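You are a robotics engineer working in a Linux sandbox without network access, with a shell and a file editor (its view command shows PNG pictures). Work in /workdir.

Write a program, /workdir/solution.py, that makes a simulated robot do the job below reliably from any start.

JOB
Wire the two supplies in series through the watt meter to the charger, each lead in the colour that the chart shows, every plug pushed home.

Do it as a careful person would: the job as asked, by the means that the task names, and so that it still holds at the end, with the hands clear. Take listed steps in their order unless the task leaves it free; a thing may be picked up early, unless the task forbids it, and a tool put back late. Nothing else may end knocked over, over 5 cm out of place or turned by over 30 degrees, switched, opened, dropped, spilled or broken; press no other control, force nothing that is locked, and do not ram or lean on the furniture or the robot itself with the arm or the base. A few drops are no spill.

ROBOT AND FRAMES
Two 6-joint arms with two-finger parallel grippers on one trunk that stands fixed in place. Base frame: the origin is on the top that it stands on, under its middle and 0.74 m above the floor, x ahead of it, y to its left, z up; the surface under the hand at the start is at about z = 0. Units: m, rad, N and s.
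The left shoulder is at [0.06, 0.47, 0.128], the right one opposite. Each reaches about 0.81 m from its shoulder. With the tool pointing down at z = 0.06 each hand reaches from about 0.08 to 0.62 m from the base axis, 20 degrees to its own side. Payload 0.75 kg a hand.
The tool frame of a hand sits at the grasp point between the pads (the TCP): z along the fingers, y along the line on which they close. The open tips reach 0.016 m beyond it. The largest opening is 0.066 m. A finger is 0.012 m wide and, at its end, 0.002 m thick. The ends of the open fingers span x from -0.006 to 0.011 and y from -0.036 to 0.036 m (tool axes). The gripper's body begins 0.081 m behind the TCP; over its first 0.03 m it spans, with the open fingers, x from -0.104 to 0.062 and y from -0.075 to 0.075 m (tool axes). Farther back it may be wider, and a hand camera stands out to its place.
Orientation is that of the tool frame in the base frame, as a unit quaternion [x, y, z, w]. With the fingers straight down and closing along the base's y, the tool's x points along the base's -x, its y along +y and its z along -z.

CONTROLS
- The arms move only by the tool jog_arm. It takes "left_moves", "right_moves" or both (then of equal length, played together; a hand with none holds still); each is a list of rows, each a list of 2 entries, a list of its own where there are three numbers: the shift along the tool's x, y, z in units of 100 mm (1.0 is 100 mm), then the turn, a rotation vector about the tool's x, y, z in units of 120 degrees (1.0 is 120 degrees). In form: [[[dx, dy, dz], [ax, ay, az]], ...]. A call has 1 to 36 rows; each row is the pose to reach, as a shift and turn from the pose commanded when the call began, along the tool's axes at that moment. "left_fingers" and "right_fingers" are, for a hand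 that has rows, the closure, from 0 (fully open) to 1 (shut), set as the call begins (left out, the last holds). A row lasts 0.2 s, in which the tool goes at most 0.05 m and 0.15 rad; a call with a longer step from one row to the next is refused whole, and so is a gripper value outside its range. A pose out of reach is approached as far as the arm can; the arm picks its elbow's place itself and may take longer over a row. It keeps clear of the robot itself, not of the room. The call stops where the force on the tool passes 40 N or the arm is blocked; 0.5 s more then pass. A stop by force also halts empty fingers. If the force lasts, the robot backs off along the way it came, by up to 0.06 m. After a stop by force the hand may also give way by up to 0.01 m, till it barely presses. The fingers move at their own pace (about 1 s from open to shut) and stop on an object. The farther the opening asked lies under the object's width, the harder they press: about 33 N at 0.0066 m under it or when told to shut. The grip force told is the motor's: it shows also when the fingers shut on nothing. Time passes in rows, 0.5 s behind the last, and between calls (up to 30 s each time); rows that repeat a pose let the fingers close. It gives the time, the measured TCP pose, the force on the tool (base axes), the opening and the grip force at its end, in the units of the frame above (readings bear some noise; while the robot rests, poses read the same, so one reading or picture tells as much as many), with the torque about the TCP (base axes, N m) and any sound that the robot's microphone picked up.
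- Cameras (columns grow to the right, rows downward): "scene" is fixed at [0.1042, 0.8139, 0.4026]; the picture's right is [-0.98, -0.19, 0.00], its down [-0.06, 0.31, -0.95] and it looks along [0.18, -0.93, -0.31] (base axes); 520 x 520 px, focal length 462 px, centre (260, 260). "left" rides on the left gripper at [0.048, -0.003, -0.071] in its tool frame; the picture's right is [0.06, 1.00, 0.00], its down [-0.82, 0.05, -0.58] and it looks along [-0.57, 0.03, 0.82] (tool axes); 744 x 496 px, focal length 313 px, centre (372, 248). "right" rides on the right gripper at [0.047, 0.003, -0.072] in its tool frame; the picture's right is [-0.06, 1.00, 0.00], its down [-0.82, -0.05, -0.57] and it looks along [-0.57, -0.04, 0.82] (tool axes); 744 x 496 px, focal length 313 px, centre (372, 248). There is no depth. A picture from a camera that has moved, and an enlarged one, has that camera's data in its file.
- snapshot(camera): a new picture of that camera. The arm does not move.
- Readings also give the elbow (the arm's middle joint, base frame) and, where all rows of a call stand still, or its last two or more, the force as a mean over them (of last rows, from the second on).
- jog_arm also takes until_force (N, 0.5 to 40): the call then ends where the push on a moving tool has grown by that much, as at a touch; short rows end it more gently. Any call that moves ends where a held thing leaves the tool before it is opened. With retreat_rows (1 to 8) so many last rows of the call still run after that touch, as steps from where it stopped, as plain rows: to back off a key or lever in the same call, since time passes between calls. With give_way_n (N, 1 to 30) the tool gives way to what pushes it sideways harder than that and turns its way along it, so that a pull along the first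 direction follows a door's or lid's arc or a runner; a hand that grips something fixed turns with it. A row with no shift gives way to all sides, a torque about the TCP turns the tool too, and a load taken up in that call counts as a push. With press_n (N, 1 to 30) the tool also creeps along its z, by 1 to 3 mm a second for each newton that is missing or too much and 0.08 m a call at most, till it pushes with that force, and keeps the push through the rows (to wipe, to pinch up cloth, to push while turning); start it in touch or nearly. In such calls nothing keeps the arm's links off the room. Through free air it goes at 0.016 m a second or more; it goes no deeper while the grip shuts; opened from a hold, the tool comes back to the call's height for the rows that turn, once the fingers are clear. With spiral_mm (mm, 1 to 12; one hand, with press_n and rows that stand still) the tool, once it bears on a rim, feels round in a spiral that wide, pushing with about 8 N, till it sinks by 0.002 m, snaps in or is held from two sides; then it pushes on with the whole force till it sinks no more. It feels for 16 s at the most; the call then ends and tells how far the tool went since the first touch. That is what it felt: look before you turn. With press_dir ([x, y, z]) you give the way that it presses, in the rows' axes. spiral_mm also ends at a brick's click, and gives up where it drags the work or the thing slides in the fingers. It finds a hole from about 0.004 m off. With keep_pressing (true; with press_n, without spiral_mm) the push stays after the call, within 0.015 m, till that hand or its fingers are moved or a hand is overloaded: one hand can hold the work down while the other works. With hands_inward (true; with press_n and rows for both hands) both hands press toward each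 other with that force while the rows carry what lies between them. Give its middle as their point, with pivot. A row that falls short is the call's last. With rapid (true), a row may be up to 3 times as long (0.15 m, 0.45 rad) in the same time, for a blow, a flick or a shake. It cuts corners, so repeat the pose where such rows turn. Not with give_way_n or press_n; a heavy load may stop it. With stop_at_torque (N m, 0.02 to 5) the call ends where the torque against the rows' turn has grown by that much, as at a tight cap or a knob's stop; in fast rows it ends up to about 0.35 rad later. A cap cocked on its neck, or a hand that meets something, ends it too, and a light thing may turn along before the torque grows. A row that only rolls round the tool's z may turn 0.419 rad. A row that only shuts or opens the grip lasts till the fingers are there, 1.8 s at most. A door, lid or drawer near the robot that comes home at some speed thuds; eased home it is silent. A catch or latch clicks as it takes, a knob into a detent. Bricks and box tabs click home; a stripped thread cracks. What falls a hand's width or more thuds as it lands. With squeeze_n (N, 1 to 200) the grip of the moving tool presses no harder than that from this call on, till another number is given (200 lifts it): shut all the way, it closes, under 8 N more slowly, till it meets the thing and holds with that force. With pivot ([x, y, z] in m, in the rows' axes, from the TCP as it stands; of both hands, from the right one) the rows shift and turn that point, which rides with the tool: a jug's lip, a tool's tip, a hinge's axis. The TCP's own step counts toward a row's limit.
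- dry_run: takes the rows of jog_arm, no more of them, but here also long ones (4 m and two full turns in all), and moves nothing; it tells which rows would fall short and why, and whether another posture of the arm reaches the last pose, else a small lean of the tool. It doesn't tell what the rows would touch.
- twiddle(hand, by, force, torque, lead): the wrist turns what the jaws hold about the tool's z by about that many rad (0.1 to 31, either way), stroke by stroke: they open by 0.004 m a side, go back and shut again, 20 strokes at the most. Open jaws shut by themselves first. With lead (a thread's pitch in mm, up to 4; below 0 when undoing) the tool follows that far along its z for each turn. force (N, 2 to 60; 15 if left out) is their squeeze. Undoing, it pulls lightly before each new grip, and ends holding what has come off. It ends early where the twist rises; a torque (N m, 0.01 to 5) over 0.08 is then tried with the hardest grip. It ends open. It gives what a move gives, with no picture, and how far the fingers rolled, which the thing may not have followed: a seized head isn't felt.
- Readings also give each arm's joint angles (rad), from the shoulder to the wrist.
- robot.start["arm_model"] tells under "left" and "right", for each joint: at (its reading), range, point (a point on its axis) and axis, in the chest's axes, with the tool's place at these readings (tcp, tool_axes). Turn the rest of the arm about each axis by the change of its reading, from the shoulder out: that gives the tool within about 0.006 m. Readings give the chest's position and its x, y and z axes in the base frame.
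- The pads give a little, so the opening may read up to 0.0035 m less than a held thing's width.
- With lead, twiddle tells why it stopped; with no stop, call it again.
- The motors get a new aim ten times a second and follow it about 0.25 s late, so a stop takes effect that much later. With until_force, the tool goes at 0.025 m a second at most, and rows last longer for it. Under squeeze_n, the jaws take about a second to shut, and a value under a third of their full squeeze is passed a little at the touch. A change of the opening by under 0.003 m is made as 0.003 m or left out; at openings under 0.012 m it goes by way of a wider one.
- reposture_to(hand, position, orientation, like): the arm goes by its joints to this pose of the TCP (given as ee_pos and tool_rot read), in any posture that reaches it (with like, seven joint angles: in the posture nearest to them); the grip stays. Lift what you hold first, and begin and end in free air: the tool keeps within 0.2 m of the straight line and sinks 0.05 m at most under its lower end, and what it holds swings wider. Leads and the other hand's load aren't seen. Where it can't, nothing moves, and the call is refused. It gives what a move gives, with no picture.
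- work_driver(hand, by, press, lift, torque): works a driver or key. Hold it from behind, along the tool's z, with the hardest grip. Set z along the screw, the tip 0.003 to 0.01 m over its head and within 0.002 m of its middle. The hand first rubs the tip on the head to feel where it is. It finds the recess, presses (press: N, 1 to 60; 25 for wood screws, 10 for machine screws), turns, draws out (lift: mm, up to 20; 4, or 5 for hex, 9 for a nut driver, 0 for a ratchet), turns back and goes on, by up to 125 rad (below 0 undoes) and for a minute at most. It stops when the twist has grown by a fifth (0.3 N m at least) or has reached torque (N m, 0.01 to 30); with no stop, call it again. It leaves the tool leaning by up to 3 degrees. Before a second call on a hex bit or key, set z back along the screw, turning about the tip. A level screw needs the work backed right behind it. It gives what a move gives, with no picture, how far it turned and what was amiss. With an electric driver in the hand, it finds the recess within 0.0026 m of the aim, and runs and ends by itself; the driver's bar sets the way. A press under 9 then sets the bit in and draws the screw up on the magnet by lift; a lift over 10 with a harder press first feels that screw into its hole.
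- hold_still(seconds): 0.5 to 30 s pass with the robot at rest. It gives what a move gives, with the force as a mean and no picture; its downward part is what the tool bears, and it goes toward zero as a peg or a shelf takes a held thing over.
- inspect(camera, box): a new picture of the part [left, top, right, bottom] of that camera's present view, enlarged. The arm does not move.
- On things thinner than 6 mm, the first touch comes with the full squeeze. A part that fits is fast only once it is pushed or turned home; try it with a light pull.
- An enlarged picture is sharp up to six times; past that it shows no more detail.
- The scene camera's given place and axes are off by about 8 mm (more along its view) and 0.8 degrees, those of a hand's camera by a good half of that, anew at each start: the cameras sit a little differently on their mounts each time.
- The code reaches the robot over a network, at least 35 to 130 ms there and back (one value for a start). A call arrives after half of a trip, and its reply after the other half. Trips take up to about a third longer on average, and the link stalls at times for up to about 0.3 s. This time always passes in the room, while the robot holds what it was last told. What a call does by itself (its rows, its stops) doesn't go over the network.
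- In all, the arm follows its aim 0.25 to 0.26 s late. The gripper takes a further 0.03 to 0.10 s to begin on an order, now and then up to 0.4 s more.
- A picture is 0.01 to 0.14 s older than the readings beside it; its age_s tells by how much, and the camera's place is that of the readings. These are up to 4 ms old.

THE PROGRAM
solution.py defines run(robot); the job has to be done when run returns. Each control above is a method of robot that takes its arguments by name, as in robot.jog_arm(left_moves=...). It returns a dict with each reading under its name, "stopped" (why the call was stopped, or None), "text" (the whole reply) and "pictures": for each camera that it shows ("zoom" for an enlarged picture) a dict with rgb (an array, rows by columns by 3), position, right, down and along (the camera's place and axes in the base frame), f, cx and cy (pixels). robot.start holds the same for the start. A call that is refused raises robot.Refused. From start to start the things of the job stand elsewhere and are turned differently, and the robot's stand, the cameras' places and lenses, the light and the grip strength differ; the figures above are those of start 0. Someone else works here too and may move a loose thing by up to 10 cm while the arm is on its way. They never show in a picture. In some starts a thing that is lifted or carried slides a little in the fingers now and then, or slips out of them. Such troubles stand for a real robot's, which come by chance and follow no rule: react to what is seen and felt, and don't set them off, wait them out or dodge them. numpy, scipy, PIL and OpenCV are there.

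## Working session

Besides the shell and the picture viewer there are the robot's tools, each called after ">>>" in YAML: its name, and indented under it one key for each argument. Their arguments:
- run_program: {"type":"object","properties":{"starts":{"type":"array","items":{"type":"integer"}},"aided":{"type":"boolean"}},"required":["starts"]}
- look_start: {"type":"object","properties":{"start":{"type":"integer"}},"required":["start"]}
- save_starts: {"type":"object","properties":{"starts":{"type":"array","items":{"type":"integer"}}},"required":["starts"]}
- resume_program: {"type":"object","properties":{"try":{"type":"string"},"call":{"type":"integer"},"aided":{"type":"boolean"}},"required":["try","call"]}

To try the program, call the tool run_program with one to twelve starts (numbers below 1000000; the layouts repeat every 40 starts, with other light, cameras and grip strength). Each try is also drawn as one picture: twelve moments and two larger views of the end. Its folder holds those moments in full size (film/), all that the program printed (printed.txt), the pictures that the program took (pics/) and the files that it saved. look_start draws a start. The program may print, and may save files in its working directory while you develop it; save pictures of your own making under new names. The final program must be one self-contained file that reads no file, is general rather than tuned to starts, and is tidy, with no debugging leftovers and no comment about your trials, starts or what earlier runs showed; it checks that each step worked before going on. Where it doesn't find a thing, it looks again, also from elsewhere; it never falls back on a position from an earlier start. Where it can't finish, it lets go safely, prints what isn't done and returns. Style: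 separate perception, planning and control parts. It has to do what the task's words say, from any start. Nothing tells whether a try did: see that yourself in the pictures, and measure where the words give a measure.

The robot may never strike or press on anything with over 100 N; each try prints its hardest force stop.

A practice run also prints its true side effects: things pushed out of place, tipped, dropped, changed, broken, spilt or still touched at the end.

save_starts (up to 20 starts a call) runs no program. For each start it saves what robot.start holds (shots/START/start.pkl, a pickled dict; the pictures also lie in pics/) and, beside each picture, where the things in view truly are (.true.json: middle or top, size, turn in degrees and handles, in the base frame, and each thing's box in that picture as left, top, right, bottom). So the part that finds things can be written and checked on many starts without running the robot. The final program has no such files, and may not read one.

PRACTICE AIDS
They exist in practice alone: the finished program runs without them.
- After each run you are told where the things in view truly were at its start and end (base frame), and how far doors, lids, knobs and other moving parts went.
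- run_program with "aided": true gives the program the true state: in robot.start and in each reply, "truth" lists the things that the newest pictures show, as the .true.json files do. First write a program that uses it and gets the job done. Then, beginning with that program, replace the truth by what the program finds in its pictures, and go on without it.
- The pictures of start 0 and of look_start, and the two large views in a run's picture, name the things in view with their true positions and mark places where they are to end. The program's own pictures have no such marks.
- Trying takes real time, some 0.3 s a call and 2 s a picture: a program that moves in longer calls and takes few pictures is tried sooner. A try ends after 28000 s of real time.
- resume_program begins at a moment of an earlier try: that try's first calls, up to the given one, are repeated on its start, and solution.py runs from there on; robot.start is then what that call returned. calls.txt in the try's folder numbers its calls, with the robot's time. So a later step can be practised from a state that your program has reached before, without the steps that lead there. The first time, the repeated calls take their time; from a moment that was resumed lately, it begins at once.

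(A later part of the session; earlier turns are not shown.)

```bash
cd /workdir && wc -l src/*.py && cat src/k_plan.py
```

```text
   124 src/a_head.py
    47 src/a_kinematics.py
    65 src/b_view.py
   173 src/c_panel.py
   128 src/d_plug.py
    50 src/e_fingers.py
    74 src/f_calibration.py
   211 src/g_mat.py
   180 src/h_bench.py
   291 src/k_plan.py
   260 src/m_arm.py
   102 src/n_insertion.py
   122 src/o_lookout.py
   362 src/p_job.py
  2189 total


# ======================================================================================
# Planning
# ======================================================================================

DRAG_COST, HOOKING_COST = 1.5, 2.0
GRIP_POINT = FINGERTIP - [4.5 * MM, 0, 4.5 * MM]  # The spot between the pads that a plug's axis passes.


@dataclass
class Grip:
    """A way to hold a plug: how far behind its front, the hand's angles to it, and the opening before.

    `floor` is the lowest that the fingertips go.
    """
    behind: float = 22 * MM
    pitch: float = 15 * DEG
    roll: float = 0.0
    yaw: float = 0.0
    opening: float = 0.028
    floor: float = 0.5 * MM

    @property
    def awkwardness(self):
        return (abs(self.behind - Grip.behind) / 0.03 + abs(self.pitch - Grip.pitch) + 2 * abs(self.roll)
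                + 2 * abs(self.yaw) + (Grip.opening - self.opening) / 0.04)

    def tool(self, plug):
        """The tool's pose for a plug at this pose, which may be rolled or a little tipped."""
        tip = np.arcsin(plug.R[2, 0])
        axes = hand_axes(plug.yaw + self.yaw, self.pitch + (tip if abs(tip) > 12 * DEG else 0), self.roll)
        tool = Pose(plug([-self.behind, 0, 0]) - axes @ GRIP_POINT, axes)
        lowest = tool(FINGERTIP + np.outer([-1, 1], [0, self.opening / 2, 0]))[:, 2].min()
        return tool.shifted([0, 0, max(0.0, self.floor - lowest)])


GRIPS = sorted((Grip(behind * MM, pitch * DEG, roll * DEG, yaw * DEG, opening)
                for behind, pitch in ((19, 15), (22, 15), (25, 15), (15, 27), (19, 27), (22, 27), (25, 27))
                for roll, yaw in ((0, 0), (-12, 0), (12, 0), (0, -12), (0, 12))
                for opening in (0.028, 0.021)), key=lambda grip: grip.awkwardness)
CABLE_GRIP = Grip(behind=0.0, pitch=0.0, opening=0.02, floor=-0.5 * MM)


@dataclass
class Step:
    """Take a plug and push it into a socket or lay it down at a spot; or drag it by its cable.

    `shift` is how the hand slides over the mat once it has gripped.
    """
    cost: float
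    hand: "Hand"
    plug: Plug
    grip: Grip
    socket: str = None
    spot: Pose = None
    on_cable: Pose = None
    shift: np.ndarray = None


@functools.lru_cache
def hand_outline(opening):
    """Points on the fingers, the gripper's body and the camera, in the tool's frame."""
    fingers = [[x, side * (opening / 2 + outer * min(0.003 + 0.43 * up, 0.04)), FINGERTIP[2] - up]
               for up in np.arange(0, 0.095, 0.005) for x in (-0.004 - 0.3 * up, FINGERTIP[0] + 0.12 * up)
               for side in (-1, 1) for outer in (0, 0.5, 1)]
    body = [[x, y, -0.081] for x in np.linspace(-0.104, 0.062, 5) for y in np.linspace(-0.075, 0.075, 5)]
    return np.array(fingers + body + [[0.07, y, -0.055] for y in (-0.025, 0.025)])


def box_distances(points, low, high):
    return np.linalg.norm(np.maximum(np.maximum(low - points, points - high), 0), axis=-1)


def clearance(rig, filled, tool, opening):
    """The least distance from the hand to the rig, to the plugs in it and to the robot's feet."""
    points = tool(hand_outline(opening))
    local = rig.inverse(points)
    distances = [box_distances(local, [0, -BOX_HALF_WIDTH, 0], [RIG_DEPTH, BOX_HALF_WIDTH, RIG_HEIGHT]),
                 box_distances(local, [-0.004, -RIG_HALF_WIDTH, 0], [RIG_DEPTH, RIG_HALF_WIDTH, 0.014])]
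    distances += [box_distances(local - socket_point(name), [-BODY_LENGTH - 0.006, -BODY_HALF, -BODY_HALF],
                                [0, BODY_HALF, BODY_HALF]) for name in filled]
    distances += [np.linalg.norm(points[:, :2] - middle, axis=1) - 0.6 * radius for middle, radius in ROBOT_FEET]
    return min(values.min() for values in distances)


def room_from_robot(point):
    """How much nearer to the robot's own body a hand at this point could come."""
    return min(np.linalg.norm(point[:2] - middle) - radius - 0.066 for middle, radius in ROBOT_FEET)


def passes(points, others, distance):
    """Whether two rows of points come this near to each other, seen from above."""
    return cdist(points[:, :2], others[:, :2]).min(initial=np.inf) < distance


def within(loop, point):
    """From 0 for a point well outside a loop of cable to 1 for one on or inside it, seen from above."""
    depth = cv2.pointPolygonTest(loop[:, :2].astype(np.float32), (float(point[0]), float(point[1])), True)
    return float(np.clip(1 + depth / 0.02, 0, 1))


def between_pads(plug):
    """Where shutting fingers put a plug that lies at this pose in the tool's frame."""
    along = unit(plug.R[:, 0] * [1, 0, 1])
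    return Pose(plug.p * [1, 0, 1], np.column_stack([along, [0, 1, 0], np.cross(along, [0, 1, 0])]))


def upright(held):
    """A held plug's pose in the tool's frame, rolled about its axis to lie square to the pads."""
    along = held.R[:, 0]
    across = unit([0, 1, 0] - along * along[1])
    return Pose(held.p, np.column_stack([along, across, np.cross(along, across)]))


def before_socket(rig, name, gap, height=0.0):
    """A plug's pose with its pin's tip `gap` before a socket's mouth."""
    return rig @ Pose(socket_point(name) + [-PIN_LENGTH - gap, 0, height])


class Planner:
    """Chooses the next step. It remembers the grips that didn't work and the colours that were dragged."""

    def __init__(self, hands):
        self.hands, self.missed, self.dragged = hands, [], []

    def next_step(self, bench):
        """The cheapest step; a link that is begun comes first. None if there is none."""
        steps = []
        for link, lead in bench.leads.items():
            link_cost = -6.0 if any(plug.socket for plug in lead) else self.covering(bench, link)
            for plug in (plug for plug in lead if not plug.socket):
                for step in self.steps_with(bench, link, plug):
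                    step.cost += link_cost + 3 * max(0.0, 1.0 - plug.score)
                    steps.append(step)
        step = min(steps, key=lambda step: step.cost, default=None)
        if step and not step.on_cable:
            step.shift = self.way_back(bench, step)
        return step

    def way_back(self, bench, step):
        """How a gripped plug can slide backwards, so that its pin hooks no cable when it is lifted."""
        tool, back = step.grip.tool(step.plug.pose), -unit(step.plug.pose.R[:, 0] * [1, 1, 0])
        for length in (0.03, 0.02, 0.01):
            end, tail = tool.shifted(length * back), bench.rig.inverse(step.plug.tail + length * back)
            if (clearance(bench.rig, bench.seated, end, 2 * BODY_HALF) > 4 * MM and room_from_robot(end.p) > 0.015
                    and (tail[0] < -0.01 or abs(tail[1]) > RIG_HALF_WIDTH + 0.01) and self.comes_down_on(step.hand, end)):
                return length * back
        return np.zeros(3)

    def steps_with(self, bench, link, plug):
        """The steps that a loose plug allows. It is dragged only where it is hard to take."""
        steps, onward, loops = [], [], bench.loops_over(plug)
        for hand in self.hands:
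            cost, grip = self.best_grip(bench, hand, plug)
            sockets = [name for name in link if grip and name not in bench.seated]
            for socket in sockets:
                step = self.step_to(bench, hand, plug, grip, socket, link)
                if step:
                    onward.append(step.cost + sum(self.tangling(bench, plug, mate, socket, link)
                                                  for mate in bench.leads[link] if mate is not plug))
                    way = np.linspace(plug.middle, before_socket(bench.rig, socket, 0.03).p, 80)
                    step.cost = onward[-1] + cost + max((1 + HOOKING_COST * within(loop, plug.middle) for loop in loops
                                                         if passes(way, loop, 4 * MM)), default=0.0)
                    steps.append(step)
        dragging = DRAG_COST + 0.6 * self.dragged.count(plug.colour)
        if min((step.cost for step in steps), default=np.inf) > min(onward, default=0.0) + dragging:
            step = self.drag(bench, plug, bench.leads[link], loops)
            if step:
                step.cost += min(onward, default=1.0) + dragging
                steps.append(step)
        return steps

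    @staticmethod
    def covering(bench, link):
        """A cost for the other leads' plugs that this link's cable will hang round.

        It is less for those whose own sockets lie within the link.
        """
        left, right = (socket_point(name)[1] for name in link)
        turn = np.linspace(0, np.pi, 40)
        depth = min(0.205 - 0.38 * (left - right), 0.158)
        loop = bench.rig(np.column_stack([-depth * np.abs(np.sin(turn)) ** 0.7,
                                          (left + right + (left - right) * np.cos(turn)) / 2, 0 * turn]))
        return sum((0.5 if all(right < socket_point(name)[1] < left for name in other) else 2.0) * within(loop, plug.middle)
                   for other, lead in bench.leads.items() if other != link for plug in lead if not plug.socket)

    @staticmethod
    def tangling(bench, plug, mate, socket, link):
        """A cost for taking a lead's first plug towards its mate or across it."""
        if mate.socket:
            return 0.0
        side = 1 if plug.middle[1] > mate.middle[1] else -1
        spread = side * (bench.rig(socket_point(socket))[1] - mate.middle[1])
        return 10 * np.clip(0.08 - spread, 0, 0.15) + 1.5 * ((socket == link[0]) != (side > 0))

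    def best_grip(self, bench, hand, plug):
        """The cost of the best grip that this hand can reach, and that grip."""
        best, anchored = (np.inf, None), bench.anchored(plug)
        for grip in GRIPS if hand.near(plug.middle) else []:
            if grip.awkwardness >= best[0]:
                break
            cost = grip.awkwardness + self.hindrance(bench, plug.mat, anchored, plug.pose, grip)
            cost += 3 * plug.mat.clutter(plug.pose, patch(np.linspace(-60, 0, 21), [0, 3]), but=plug.colour)
            if cost < best[0] and self.comes_down_on(hand, grip.tool(plug.pose)):
                best = (cost, grip)
        return best

    @staticmethod
    def comes_down_on(hand, tool):
        return hand.reaches(tool, tool.shifted([0, 0, 0.07]))

    def hindrance(self, bench, mat, anchored, place, grip, half_width=BODY_HALF):
        """A cost for what the hand would hit, come down on or shut in when it grips at a place."""
        tool = grip.tool(place)
        room = clearance(bench.rig, bench.seated, tool, grip.opening)
        if room < 2 * MM:
            return np.inf
        swept = patch(-grip.behind / MM + np.arange(-6, 7, 3), np.arange(half_width / MM + 4.5, grip.opening / 2 / MM + 4.6, 1.5))
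        between = box_distances(tool.inverse(anchored), [-0.008, -grip.opening / 2, -0.08], [0.012, grip.opening / 2, 0.02])
        repeats = sum(0.3 * (np.linalg.norm(tool.p - other.p) < 0.02)
                      + 0.8 * np.exp(-(np.linalg.norm(tool.twist_from(other) * np.repeat([1, 0.02], 3)) / 0.004) ** 2)
                      for other in self.missed)
        return (10 * mat.clutter(place, swept) + 2 * max(0.0, 1 - room / 0.012) ** 2 + repeats
                + 6 * max(0.0, 1 - between.min(initial=1.0) / (8 * MM)) + 50 * max(0.0, 0.02 - room_from_robot(tool.p)))

    def drag(self, bench, plug, lead, loops):
        """The step that drags a plug into the open by its cable. None if there is none."""
        cable, anchored = bench.cable(plug, plug.mat), bench.anchored(plug)
        shifts = [length * np.array([np.cos(turn), np.sin(turn), 0])
                  for length in (0.035, 0.06, 0.09, 0.12) for turn in np.arange(0, 360, 30) * DEG]
        after = [2 * np.linalg.norm(shift) + 0.5 * self.hindrance(bench, plug.mat, anchored, plug.pose.shifted(shift), Grip())
                 + 0.75 * HOOKING_COST * max((within(loop, plug.middle + shift) for loop in loops), default=0.0)
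                 + 30 * max(0.0, 0.04 - room_from_robot(plug.middle + shift)) + 30 * max(0.0, 0.15 - (plug.middle + shift)[0])
                 for shift in shifts]
        steps = []
        for index, way in itertools.product(range(3, 30, 2), (1, -1)):
            towards = unit(cable[index - 2] - cable[index + 2])
            place = Pose.flat(*cable[index, :2], np.arctan2(way * towards[1], way * towards[0]), CABLE_RADIUS)
            others = anchored[cdist(anchored, cable[:index + 8]).min(1) > 4 * MM]
            taking = self.hindrance(bench, plug.mat, others, place, CABLE_GRIP, CABLE_RADIUS) if cable[index, 2] < 0.015 else np.inf
            for shift, cost in zip(shifts, after):
                taut = any(np.linalg.norm(place.p + shift - mate.tail) > CABLE_LENGTH - index * CABLE_STEP - 0.03
                           for mate in lead if mate.socket)
                if not taut and not passes(np.linspace(place.p, place.p + shift, 30), others, 6 * MM):
                    cost += taking + 0.02 * index + 0.1 * abs(place.yaw) + 0.5 * (1 + unit(shift) @ towards) ** 2
                    steps += [Step(cost + 0.2 * (hand.sign * place.p[1] < 0), hand, plug, CABLE_GRIP, on_cable=place, shift=shift)
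                              for hand in self.hands if hand.near(place.p) and np.isfinite(cost)]
        for step in sorted(steps, key=lambda step: step.cost)[:150]:
            tool = CABLE_GRIP.tool(step.on_cable)
            end = tool.shifted(step.shift)
            if clearance(bench.rig, bench.seated, end, 0.01) > 0.01 and all(self.comes_down_on(step.hand, pose) for pose in (end, tool)):
                return step
        return None

    def serves(self, bench, hand, socket):
        """Whether a hand can push a plug into this socket, with some reach to spare."""
        return hand.reaches(*(Grip().tool(before_socket(bench.rig, socket, gap, height)).shifted([0, -0.008 * hand.sign, 0])
                              for gap, height in ((-0.035, 0), (0.03, 0.06))))

    def hand_for(self, rig, socket):
        """The hand on a socket's side."""
        return max(self.hands, key=lambda hand: hand.sign * rig(socket_point(socket))[1])

    def step_to(self, bench, hand, plug, grip, socket, link):
        """The step that brings a plug to a socket, or else to where the other hand can take it over."""
        if self.serves(bench, hand, socket):
            stretch = max(0.0, 0.05 - hand.sign * bench.rig(socket_point(socket))[1])
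            return Step(2 * stretch, hand, plug, grip, socket=socket)
        spots = [Pose.flat(x, y, bench.rig.yaw, BODY_HALF) for x in bench.rig.p[0] - np.arange(0.06, 0.2, 0.015)
                 for y in -hand.sign * np.arange(-0.02, 0.07, 0.01)]
        anchors = [bench.seated[name].tail for name in link if name in bench.seated]

        def cost(spot):
            clutter = bench.map_over(spot.p).clutter(spot, patch(np.arange(-45, 20, 4), [0, 4, 8, 12, 16, 20]))
            return (8 * clutter + 3 * abs(spot.p[0] - bench.rig.p[0] + 0.1) + 3 * hand.sign * spot.p[1]
                    + sum(30 * max(0.0, np.linalg.norm(spot.p - anchor) - 0.2) for anchor in anchors))

        for spot in sorted(spots, key=cost):
            if all(other.reaches(Grip().tool(spot), Grip().tool(spot).shifted([0, -0.01 * other.sign, 0.07])) for other in self.hands):
                return Step(1.0 + cost(spot), hand, plug, grip, spot=spot)
        return None

    def brace(self, rig, helper, socket):
        """Where the idle hand can press the rig down, near this socket but clear of the other hand."""
        for y, height in sorted(RIG_TOPS, key=lambda top: helper.sign * top[0]):
            axes = hand_axes(rig.yaw, 20 * DEG, -helper.sign * 25 * DEG)
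            tool = Pose(rig([0.016, y, height + 0.004]) - axes @ [0, 0, FINGERTIP[2]], axes)
            if helper.sign * (y - socket_point(socket)[1]) > 0.155 and helper.reaches(tool, tool.shifted([0, 0, 0.08])):
                return tool
        return None
```

```bash
cd /workdir && cat src/p_job.py src/o_lookout.py
```

```text
# ======================================================================================
# Control: the job
# ======================================================================================

MOST_STEPS = 80
CARRY_HEIGHT = 0.075
HOLD_FORCE, ROCKING_FORCE = 27.0, 30.0
FIRST_PUSHES, LATER_PUSHES = np.arange(10, 36, 2.5), (10, 17, 22, 26, 42)
# A plug that is seen farther off the panel is not home: one that was heard to snap in, and any other.
SNAPPED_GAP, UNSNAPPED_GAP = 2.3 * MM, 1.0 * MM
PLUG_BOX = np.array(list(itertools.product((-0.05, 0.03), (-0.025, 0.025), (0.0,))))
SOCKET_BOX = np.array(list(itertools.product((0.0,), (-0.035, 0.035), (-0.014, 0.014))))


class Job:
    """The whole job.

    `filled` are the sockets with a plug, `snapped` those where it was heard to snap in, `standing`
    gives the gaps of those that are not home, and `unchecked` were worked on since they were last seen.
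    """

    def __init__(self, robot):
        self.robot, start = Link(robot), robot.start
        chest = Pose(start["chest position"], np.array(start["chest axes"]).T)
        self.calibration = Calibration({side: Chain(start["arm_model"][side], chest) for side in SIDES})
        self.hands = [Hand(self.robot, side, self.calibration) for side in SIDES]
        self.links = dict(LINKS)
        self.lookout, self.planner = Lookout(self.hands, self.calibration), Planner(self.hands)
        self.filled, self.snapped, self.standing, self.unchecked = set(), set(), {}, set()
        self.mended, self.misread = [], []

    @property
    def rig(self):
        return self.calibration.rig

    @property
    def to_mend(self):
        return [name for name in self.standing if self.mended.count(name) < (2 if name in self.snapped else 5)]

    def colour_for(self, socket):
        return next(colour for link, colour in self.links.items() if socket in link)

    def run(self):
        """Do the job, step by step. True if a last look finds every plug home."""
        if not any(self.attempt(self.lookout.calibrate) for _ in range(3)):
            return False
        for _ in range(MOST_STEPS):
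            if self.unchecked:
                self.attempt(self.check, [self.unchecked.pop()])
            elif self.to_mend:
                self.attempt(self.mend, self.to_mend[0])
            elif len(self.filled) < len(SOCKETS):
                self.attempt(self.take_step)
            elif self.attempt(self.check_all) and len(self.filled) == len(SOCKETS) and not self.to_mend:
                return not self.standing
        return False

    def attempt(self, action, *arguments):
        """Do something, then clear the hands whether it worked or not. True if it worked."""
        try:
            action(*arguments)
            return True
        except Setback as setback:
            note("SETBACK", setback)
            return False
        finally:
            for hand in self.hands:
                self.clear(hand)

    def clear(self, hand):
        """Let go and take a hand up and away."""
        for back in () if hand.parked else (0.0, 0.02, 0.05):
            try:
                if hand.opening < 0.018:
                    hand.arm.grip(0.024)
                if back:
                    hand.go(hand.pose.shifted([-back, 0, 0.01]), speed=0.01)
                return self.lookout.park(hand)
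            except Setback as setback:
                note("SETBACK in clear", setback)
                continue

    def helper_of(self, hand):
        return next(other for other in self.hands if other is not hand)

    # ---- Looking ----

    def survey(self):
        """Map the mat from above, and from other places as long as plugs are missing."""
        maps = []
        for shift in ((0, 0, 0), (0.05, 0.05, 0), (-0.05, -0.04, -0.03)):
            maps += [self.lookout.mat_map(hand, shift) for hand in self.hands]
            bench = Bench(maps, self.rig, self.links, self.filled, self.misread)
            note("bench", bench.sure, " ".join("%s%.2f" % (p.colour[0], p.score) for p in bench.loose), bench=bench)
            if bench.sure:
                break
        return bench

    def check(self, sockets):
        """Look at neighbouring sockets and bring the record of them up to date.

        A socket that shows neither a plug nor its bare rim is looked at again from the side.
        """
        hand = self.planner.hand_for(self.rig, sockets[0])
        self.clear(self.helper_of(hand))
        for aside in (0.0, 0.02, -0.02):
            view, fix = self.lookout.look_at_sockets(hand, np.mean([socket_point(name)[1] for name in sockets]) + aside)
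            gaps = {name: plug_gap(view, fix.camera, name, self.colour_for(name)) for name in sockets}
            if all(gaps[name] is not None or fix.support.get(name, 0) > 0.75 for name in sockets):
                break
        for name, gap in gaps.items():
            self.standing.pop(name, None)
            self.filled.discard(name)
            if gap is None:
                self.snapped.discard(name)
            else:
                self.filled.add(name)
                if gap > (SNAPPED_GAP if name in self.snapped else UNSNAPPED_GAP):
                    self.standing[name] = gap
            note("state", name, name in self.filled, self.standing.get(name))

    def check_all(self):
        names = list(SOCKETS)
        for pair in zip(names[::2], names[1::2]):
            self.check(pair)

    # ---- Moving leads ----

    def take_step(self):
        bench = self.survey()
        step = self.planner.next_step(bench)
        if step is None:
            self.misread.clear()
            self.planner.missed.clear()
            self.check_all()
            raise Setback("no loose plug is in sight and within reach")
        note("STEP", step.hand.side, step.plug.colour, step.plug.middle[:2] * 1000, round(step.plug.pose.yaw / DEG), step.socket or (step.spot and "spot%s" % (step.spot.p[:2] * 1000).round()) or "drag%s%s" % ((step.on_cable.p[:2] * 1000).round(), (step.shift[:2] * 1000).round()), "cost %.2f" % step.cost, [round(v) for v in (step.grip.behind / MM, step.grip.pitch / DEG, step.grip.roll / DEG, step.grip.yaw / DEG, step.grip.opening / MM)], bench=bench)
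        tool = step.grip.tool(step.on_cable or step.plug.pose)
        self.planner.missed.append(tool)
        step.hand.go(tool.shifted([0, 0, 0.13]), tool.shifted([0, 0, 0.07]), speed=0.046)
        if step.on_cable:
            self.planner.dragged.append(step.plug.colour)
            return self.drag(step)
        held = self.pick(step)
        taken_at = step.hand.pose
        try:
            if step.socket:
                self.unchecked.add(step.socket)
                self.plug_in(step.hand, step.plug.colour, held, step.socket)
            else:
                self.lay_down(step.hand, step.spot @ upright(held).inverse)
        except Setback as setback:
            note("SETBACK", setback)
            if 0.009 < step.hand.opening < 0.016:
                self.lay_down(step.hand, taken_at)
        else:
            self.planner.missed.pop()
            if step.socket:
                self.planner.dragged.clear()

    def come_down(self, hand, tool, height, opening):
        hand.go(tool.shifted([0, 0, height + 0.015]), tool.shifted([0, 0, height]), speed=0.012, opening=opening)
        note("miss", (hand.pose.p - tool.p - [0, 0, height]) * 1000)

    @staticmethod
    def shut_on_plug(hand):
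        hand.arm.grip(0.0)
        note("opening", hand.opening)
        if abs(hand.opening - 0.012) > 0.0022:
            raise Setback("the fingers didn't shut on the plug alone")

    def pick(self, step):
        """Grip a plug on the mat and slide it back. Returns its pose in the tool's frame."""
        hand, plug = step.hand, step.plug
        for height, reach in ((0.022, 0.025), (0.0, 0.005)):
            plug = plug_from_close(hand.look(plug.pose(PLUG_BOX * 1.3)), self.rig, plug, reach)
            if plug is None or plug.opposes(step.plug):
                self.misread.append((step.plug, plug))
                raise Setback("the plug doesn't lie as it was mapped")
            note("plug at", (plug.middle - step.plug.middle) * 1000, rotation_vector(step.plug.pose.R.T @ plug.pose.R) / DEG)
            self.come_down(hand, step.grip.tool(plug.pose), height, step.grip.opening)
        self.lookout.correct_maps(step.plug, plug)
        held = between_pads(hand.pose.inverse @ plug.pose)
        self.shut_on_plug(hand)
        if step.shift.any():
            hand.carry(hand.pose.shifted(step.shift + [0, 0, 3 * MM]))
        return held

    def drag(self, step):
        """Take a plug's cable and drag the plug into the open."""
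        hand = step.hand
        place = cable_from_close(hand.look(step.on_cable(PLUG_BOX)), self.rig, step.plug.colour, step.on_cable)
        if place is None:
            raise Setback("the cable is not where it was")
        self.come_down(hand, step.grip.tool(place), 0.0, step.grip.opening)
        for height in (0.0, 0.011, 0.022):
            tool = step.grip.tool(place).shifted([0, 0, height])
            if height:
                hand.arm.grip(step.grip.opening)
                hand.go(tool, speed=0.006)
            hand.arm.grip(0.0)
            note("cable opening", hand.opening)
            if hand.opening > HOLDING:
                break
        hand.carry(tool.shifted([0, 0, 6 * MM]))
        hand.carry(tool.shifted(step.shift + [0, 0, 6 * MM]))

    def bring(self, hand, tool):
        """Lift a held plug and carry it to above a pose of the tool, round the rig's corner if need be."""
        lifted = hand.pose.shifted([0, 0, CARRY_HEIGHT + 5 * MM - hand.pose.p[2]])
        above = tool.shifted([0, 0, lifted.p[2] - tool.p[2]])
        near = [pose.shifted(-self.rig.R[:, 0] * max(0.0, self.rig.inverse(pose.p)[0] + 0.055)) for pose in (lifted, above)]
        stops = [hand.pose]
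        for stop in (lifted, *near, above):
            if np.abs(stop.twist_from(stops[-1])).max() > 4 * MM and (stop is above or hand.reaches(stop)):
                stops.append(stop)
        for stop in stops[1:]:
            hand.carry(stop)

    def lay_down(self, hand, tool):
        if np.linalg.norm((tool.p - hand.pose.p)[:2]) > 0.01:
            self.bring(hand, tool)
        hand.go(tool.shifted([0, 0, 2 * MM]), speed=0.012)

    # ---- Plugging in ----

    def in_hand(self, view, hand, colour, held):
        held = plug_in_hand(view, colour, held)
        if held is None or hand.opening < 0.009:
            raise Setback("the plug is no longer in the hand")
        note("held", held.p * 1000, np.arctan2(-held.R[2, 0], -held.R[0, 0]) / DEG)
        return held

    def plug_in(self, hand, colour, held, socket):
        """Carry a held plug to its socket, line it up by eye and by touch, and push it home."""
        self.bring(hand, before_socket(self.rig, socket, 0.03) @ upright(held).inverse)
        held = self.in_hand(hand.look((hand.pose @ held)(PLUG_BOX)), hand, colour, held)
        for _ in range(4):
            held, insertion, sight_line = self.line_up(hand, colour, held, socket)
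            if insertion.sound(sight_line) and insertion.enter() and self.press_home(insertion, socket, FIRST_PUSHES):
                self.filled.add(socket)
                note("CHECK" if insertion.snapped else "NOSNAP", socket)
                return hand.arm.grip(0.026)
            note("RETRY")
            insertion.back_out()
        raise Setback("the plug didn't go in")

    def line_up(self, hand, colour, held, socket):
        """Bring a held plug before its socket and see how the two stand to each other.

        Returns the plug's pose in the tool's frame, the insertion and the line of sight.
        """
        for _ in range(3):
            tools = [before_socket(self.rig, socket, gap) @ upright(held).inverse for gap in (0.017, 0.009)]
            if clearance(self.rig, (), tools[1].shifted(self.rig.R[:, 0] * (0.009 + PIN_LENGTH)), 0.012) < 0.5 * MM:
                raise Setback("the plug has turned too far in the fingers")
            hand.go(*tools, speed=0.008)
            view = hand.look(np.vstack([(hand.pose @ held)([[-0.04, 0, 0]]), self.rig(socket_point(socket) + SOCKET_BOX)]))
            held, fix = self.in_hand(view, hand, colour, held), self.calibration.locate(view)
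            if fix is None or fix.support.get(socket, 0) < 0.4:
                note("no rim", fix and fix.support)
                self.calibration.loosen_rig([5 * MM, 5 * MM, 1 * DEG])
                continue
            seen = (fix.camera @ hand.mount.inverse @ held).shifted(-socket_point(socket))
            note("tip", seen(PIN_TIP) * 1000, "axis", seen.R[1:, 0] / DEG)
            if np.linalg.norm(seen(PIN_TIP)[1:]) < 4.5 * MM and np.linalg.norm(seen.R[1:, 0]) < 3 * DEG:
                tip = hand.pose @ Pose(held(PIN_TIP))
                square = tip.moved(np.r_[-self.rig.R @ seen(PIN_TIP), self.rig.R @ np.cross(seen.R[:, 0], [1, 0, 0])])
                insertion = Insertion(hand, self.rig.R, held(PIN_TIP), square @ Pose(-held(PIN_TIP)))
                return held, insertion, unit(square.p - view.camera.p)
            self.calibration.learn(view, fix)
        raise Setback("the socket was not made out")

    def press_home(self, insertion, socket, forces):
        """Push a plug along its axis, harder and harder, till it snaps in. False if the socket doesn't hold it.

        Before the push gets hard enough to turn the rig, the other hand holds that down.
        """
        helper, borne = self.helper_of(insertion.hand), 0.0
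        turning_force = 10.0 / (abs(socket_point(socket)[1]) + RIG_HALF_WIDTH)
        try:
            for force in forces:
                if insertion.at_end:
                    break
                if force > turning_force or insertion.depth > PIN_LENGTH:
                    self.hold_rig(helper, socket)
                if not insertion.press(force):
                    break
                borne = force
            for rocking in ROCKINGS:
                if insertion.depth > CLASPED and not insertion.at_end:
                    insertion.rock(min(borne, ROCKING_FORCE), rocking)
            if insertion.snapped:
                self.snapped.add(socket)
            return insertion.snapped or insertion.depth > CLASPED
        finally:
            shift = max(0.0, insertion.depth - PIN_LENGTH)
            insertion.hand.arm.relax()
            self.calibration.loosen_rig(np.array([0.5 * MM, 0.3 * MM, 0.1 * DEG]) * (1 + shift / MM))
            self.free_rig(helper)

    def hold_rig(self, helper, socket):
        """Press the rig onto the mat with the idle hand's fingertips, unless they are there already."""
        tool = helper.parked and self.planner.brace(self.rig, helper, socket)
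        if tool:
            helper.go(tool.shifted([0, 0.03 * helper.sign, 0.2]), tool.shifted([0, 0, 0.04]), opening=0.0)
            helper.go(tool.shifted([0, 0, 5 * MM]), speed=0.01)
            for force in (8, HOLD_FORCE):
                helper.arm.push(helper.arm.angles, helper.arm.lag[:, 0], FINGERTIP * [0, 0, 1], [0, 0, -force])
                note("hold", self.rig.inverse(helper.pose(FINGERTIP * [0, 0, 1])) * 1000, np.round(helper.arm.told("wrist_force")))

    def free_rig(self, helper):
        if not helper.parked:
            helper.arm.relax()
            self.lookout.park(helper)

    def mend(self, socket):
        """Take hold of a plug that stands off the panel and push it home. If that didn't help, pull it out."""
        note("AGAIN", socket, self.standing[socket])
        in_vain = socket not in self.snapped and self.mended.count(socket) % 2
        self.mended.append(socket)
        self.unchecked.add(socket)
        hand, gap = self.planner.hand_for(self.rig, socket), self.standing[socket]
        plug = before_socket(self.rig, socket, gap - PIN_LENGTH)
        tool = Grip(behind=23 * MM).tool(plug)
        hand.go(tool.shifted([0, 0, 0.1]))
        self.come_down(hand, tool, 0.0, 0.024)
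        tip = (hand.pose.inverse @ plug)(PIN_TIP)
        self.shut_on_plug(hand)
        insertion = Insertion(hand, self.rig.R, tip, hand.pose.shifted(self.rig.R[:, 0] * (gap - PIN_LENGTH)))
        if in_vain:
            self.pull_out(insertion, socket)
        else:
            self.press_home(insertion, socket, LATER_PUSHES)

    def pull_out(self, insertion, socket):
        """Draw a plug out of its socket and lay it on the mat before it."""
        hand, helper = insertion.hand, self.helper_of(insertion.hand)
        try:
            self.hold_rig(helper, socket)
            insertion.back_out()
        finally:
            self.calibration.loosen_rig([2 * MM, 1 * MM, 0.4 * DEG])
            self.free_rig(helper)
        if insertion.depth > 0:
            raise Setback("the plug didn't come out")
        away = insertion.mouth.shifted(-0.05 * self.rig.R[:, 0])
        hand.carry(away)
        self.lay_down(hand, away.shifted([0, 0, BODY_HALF - SOCKET_HEIGHT]))


def run(robot):
    job = Job(robot)
    if job.run():
        print("All five leads are plugged in, and every plug is home.")
        return
    for name in SOCKETS:
        if name not in job.filled or name in job.standing:
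            print(f"Not done: the {job.colour_for(name)} plug for {name} is not home.")
    print("The job could not be finished and checked.")


# ======================================================================================
# Control: looking round
# ======================================================================================

STATION = np.array([0.25, 0.2, 0.55])  # Where the left camera looks down from; the right one opposite.
# Where the left camera sees most of the panel from: its place, and the hand's yaw and pitch in degrees.
PANEL_VIEWS = (([0.13, 0.18, 0.2], -10, 38), ([0.14, 0.03, 0.2], 5, 38), ([0.16, 0.1, 0.18], 0, 42),
               ([0.17, 0.22, 0.22], -20, 35), ([0.12, 0.08, 0.24], 0, 35))


class Lookout:
    """Takes the hands' cameras to where they see the mat and the panel."""

    def __init__(self, hands, calibration):
        self.hands, self.calibration = hands, calibration
        self.map_shifts = {hand.side: np.zeros(3) for hand in hands}

    @property
    def rig(self):
        return self.calibration.rig

    def park(self, hand, shift=(0, 0, 0)):
        """Take a hand high up, to where its camera sees its half of the mat between the open fingers."""
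        lifts = [hand.pose.shifted([0, 0, height - hand.pose.p[2]]) for height in (0.14, 0.11, 0.08, 0.05)
                 if height > hand.pose.p[2] + 0.01]
        for lifted in itertools.islice(filter(hand.reaches, lifts), 1):
            hand.go(lifted, speed=0.02)
        tool = hand.behind_camera((STATION + shift) * [1, hand.sign, 1], hand_axes(hand.sign * 90 * DEG, -45 * DEG))
        eye, gap = tool(hand.mount.p), tool(FINGERTIP)
        aim = eye + (gap - eye) * eye[2] / (eye[2] - gap[2])
        hand.go(tool.shifted([STATION[0] + shift[0] - aim[0], 0, 0]), speed=0.046, opening=FULL_OPENING)

    def mat_map(self, hand, shift):
        """A map of a hand's half of the mat, from its station shifted by so much."""
        self.park(hand, shift)
        views = [hand.look(np.array([[x, hand.sign * y, 0] for x in (0.04, 0.46) for y in span]))
                 for span in ((-0.17, 0.17), (0.15, 0.49))]
        for view in views:
            view.camera = view.camera.shifted(self.map_shifts[hand.side])
        return MatMap(views, self.rig, [0.26, hand.sign * 0.16], [0.25, 0.34])

    def correct_maps(self, mapped, found):
        """Learn how far the maps are off, from a plug that was then seen from close by."""
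        miss = (found.middle - mapped.middle) * [1, 1, 0]
        if np.linalg.norm(miss) < 0.01:
            self.map_shifts[mapped.mat.side] += 0.5 * miss

    def search_rig(self, view):
        """Look for the row of sockets at any distance. True if it was found."""
        fixes, before = [], self.calibration.state[-3:].copy()
        for distance in np.arange(0.26, 0.50, 0.03):
            self.calibration.suppose_rig([distance, 0.03, 0.0], [0.015, 0.1, 4 * DEG])
            fix = self.calibration.locate(view)
            if fix:
                fixes.append((sum(fix.support.values()), distance, fix))
        support, distance, fix = max(fixes, key=lambda entry: entry[0], default=(0, 0, None))
        note("search", support, distance)
        if support < 3.0:
            self.calibration.suppose_rig(before, [0.015, 0.015, 2 * DEG])
            return False
        self.calibration.suppose_rig([distance, 0.03, 0.0], [0.05, 0.2, 10 * DEG])
        self.calibration.learn(view, fix)
        return True

    def see_panel(self, view):
        """Measure a view against the sockets and learn from it. None if they aren't made out."""
        fix = self.calibration.locate(view)
        note("panel", fix and (fix.camera.twist_from(self.calibration.forecast(view)[0]) * np.repeat([1000, 1 / DEG], 3)).round(1), fix and np.round(list(fix.support.values()), 1))
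        if fix is None or sum(fix.support.values()) < 1.3:
            return None
        self.calibration.learn(view, fix)
        return fix

    def look_from(self, hand, place, yaw, pitch):
        """A picture with the camera at a place; place and yaw are given as for the left hand."""
        hand.go(hand.behind_camera(np.multiply(place, [1, hand.sign, 1]), hand_axes(hand.sign * yaw * DEG, pitch * DEG)),
                opening=FULL_OPENING)
        return hand.look()

    def find_rig(self, hand):
        """Find the rig wherever it stands, from one place after the other."""
        if not any(self.search_rig(self.look_from(hand, *place)) for place in PANEL_VIEWS):
            raise Setback("the sockets were not found")

    def look_at_sockets(self, hand, along):
        """A view of the sockets round a place along the panel, and its fix. Finds a moved rig again."""
        for attempt in range(3):
            hand.go(self.rig @ Pose([-0.04, along + 0.02 * attempt * hand.sign, 0.125], hand_axes(0, 20 * DEG)), opening=FULL_OPENING)
            view = hand.look(self.rig(np.array(list(itertools.product((0, -0.05), (along - 0.12, along + 0.12), (0.02, 0.06))))))
            fix = self.see_panel(view)
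            if fix:
                return view, fix
            self.find_rig(hand)
        raise Setback("the sockets were not made out")

    def measure_camera(self, hand):
        """Find how a hand's camera truly sits, from its fingertips against the mat."""
        views = [hand.lens]
        for x, y in ((0.14, 0.2), (0.11, 0.17), (0.13, 0.23), (0.10, 0.13), (0.15, 0.26), (0.09, 0.2)):
            views.append(self.look_from(hand, [x, y, 0.18], 0, 0))
            mount = measure_mount(views, hand.told_mount) if len(views) > 3 else None
            if mount:
                hand.mount = mount
                break
        note(hand.side, "mount", len(views), hand.mount.twist_from(hand.told_mount)[:3] * 1000)

    def calibrate(self):
        """Find the rig, and with its sockets each arm's errors."""
        self.park(self.hands[1])
        for hand in self.hands:
            self.measure_camera(hand)
            if hand is self.hands[0]:
                self.find_rig(hand)
            fixes = filter(None, (self.see_panel(self.look_from(hand, *place)) for place in PANEL_VIEWS[hand is self.hands[0]:]))
            if not list(itertools.islice(fixes, 1 if hand is self.hands[0] else 2)):
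                self.find_rig(hand)
            for y in (0.04, 0.18):
                hand.go(Pose([self.rig.p[0] - 0.05, hand.sign * y, 0.095], hand_axes(self.rig.yaw, 22 * DEG)))
                self.see_panel(hand.look())
            self.park(hand)
```

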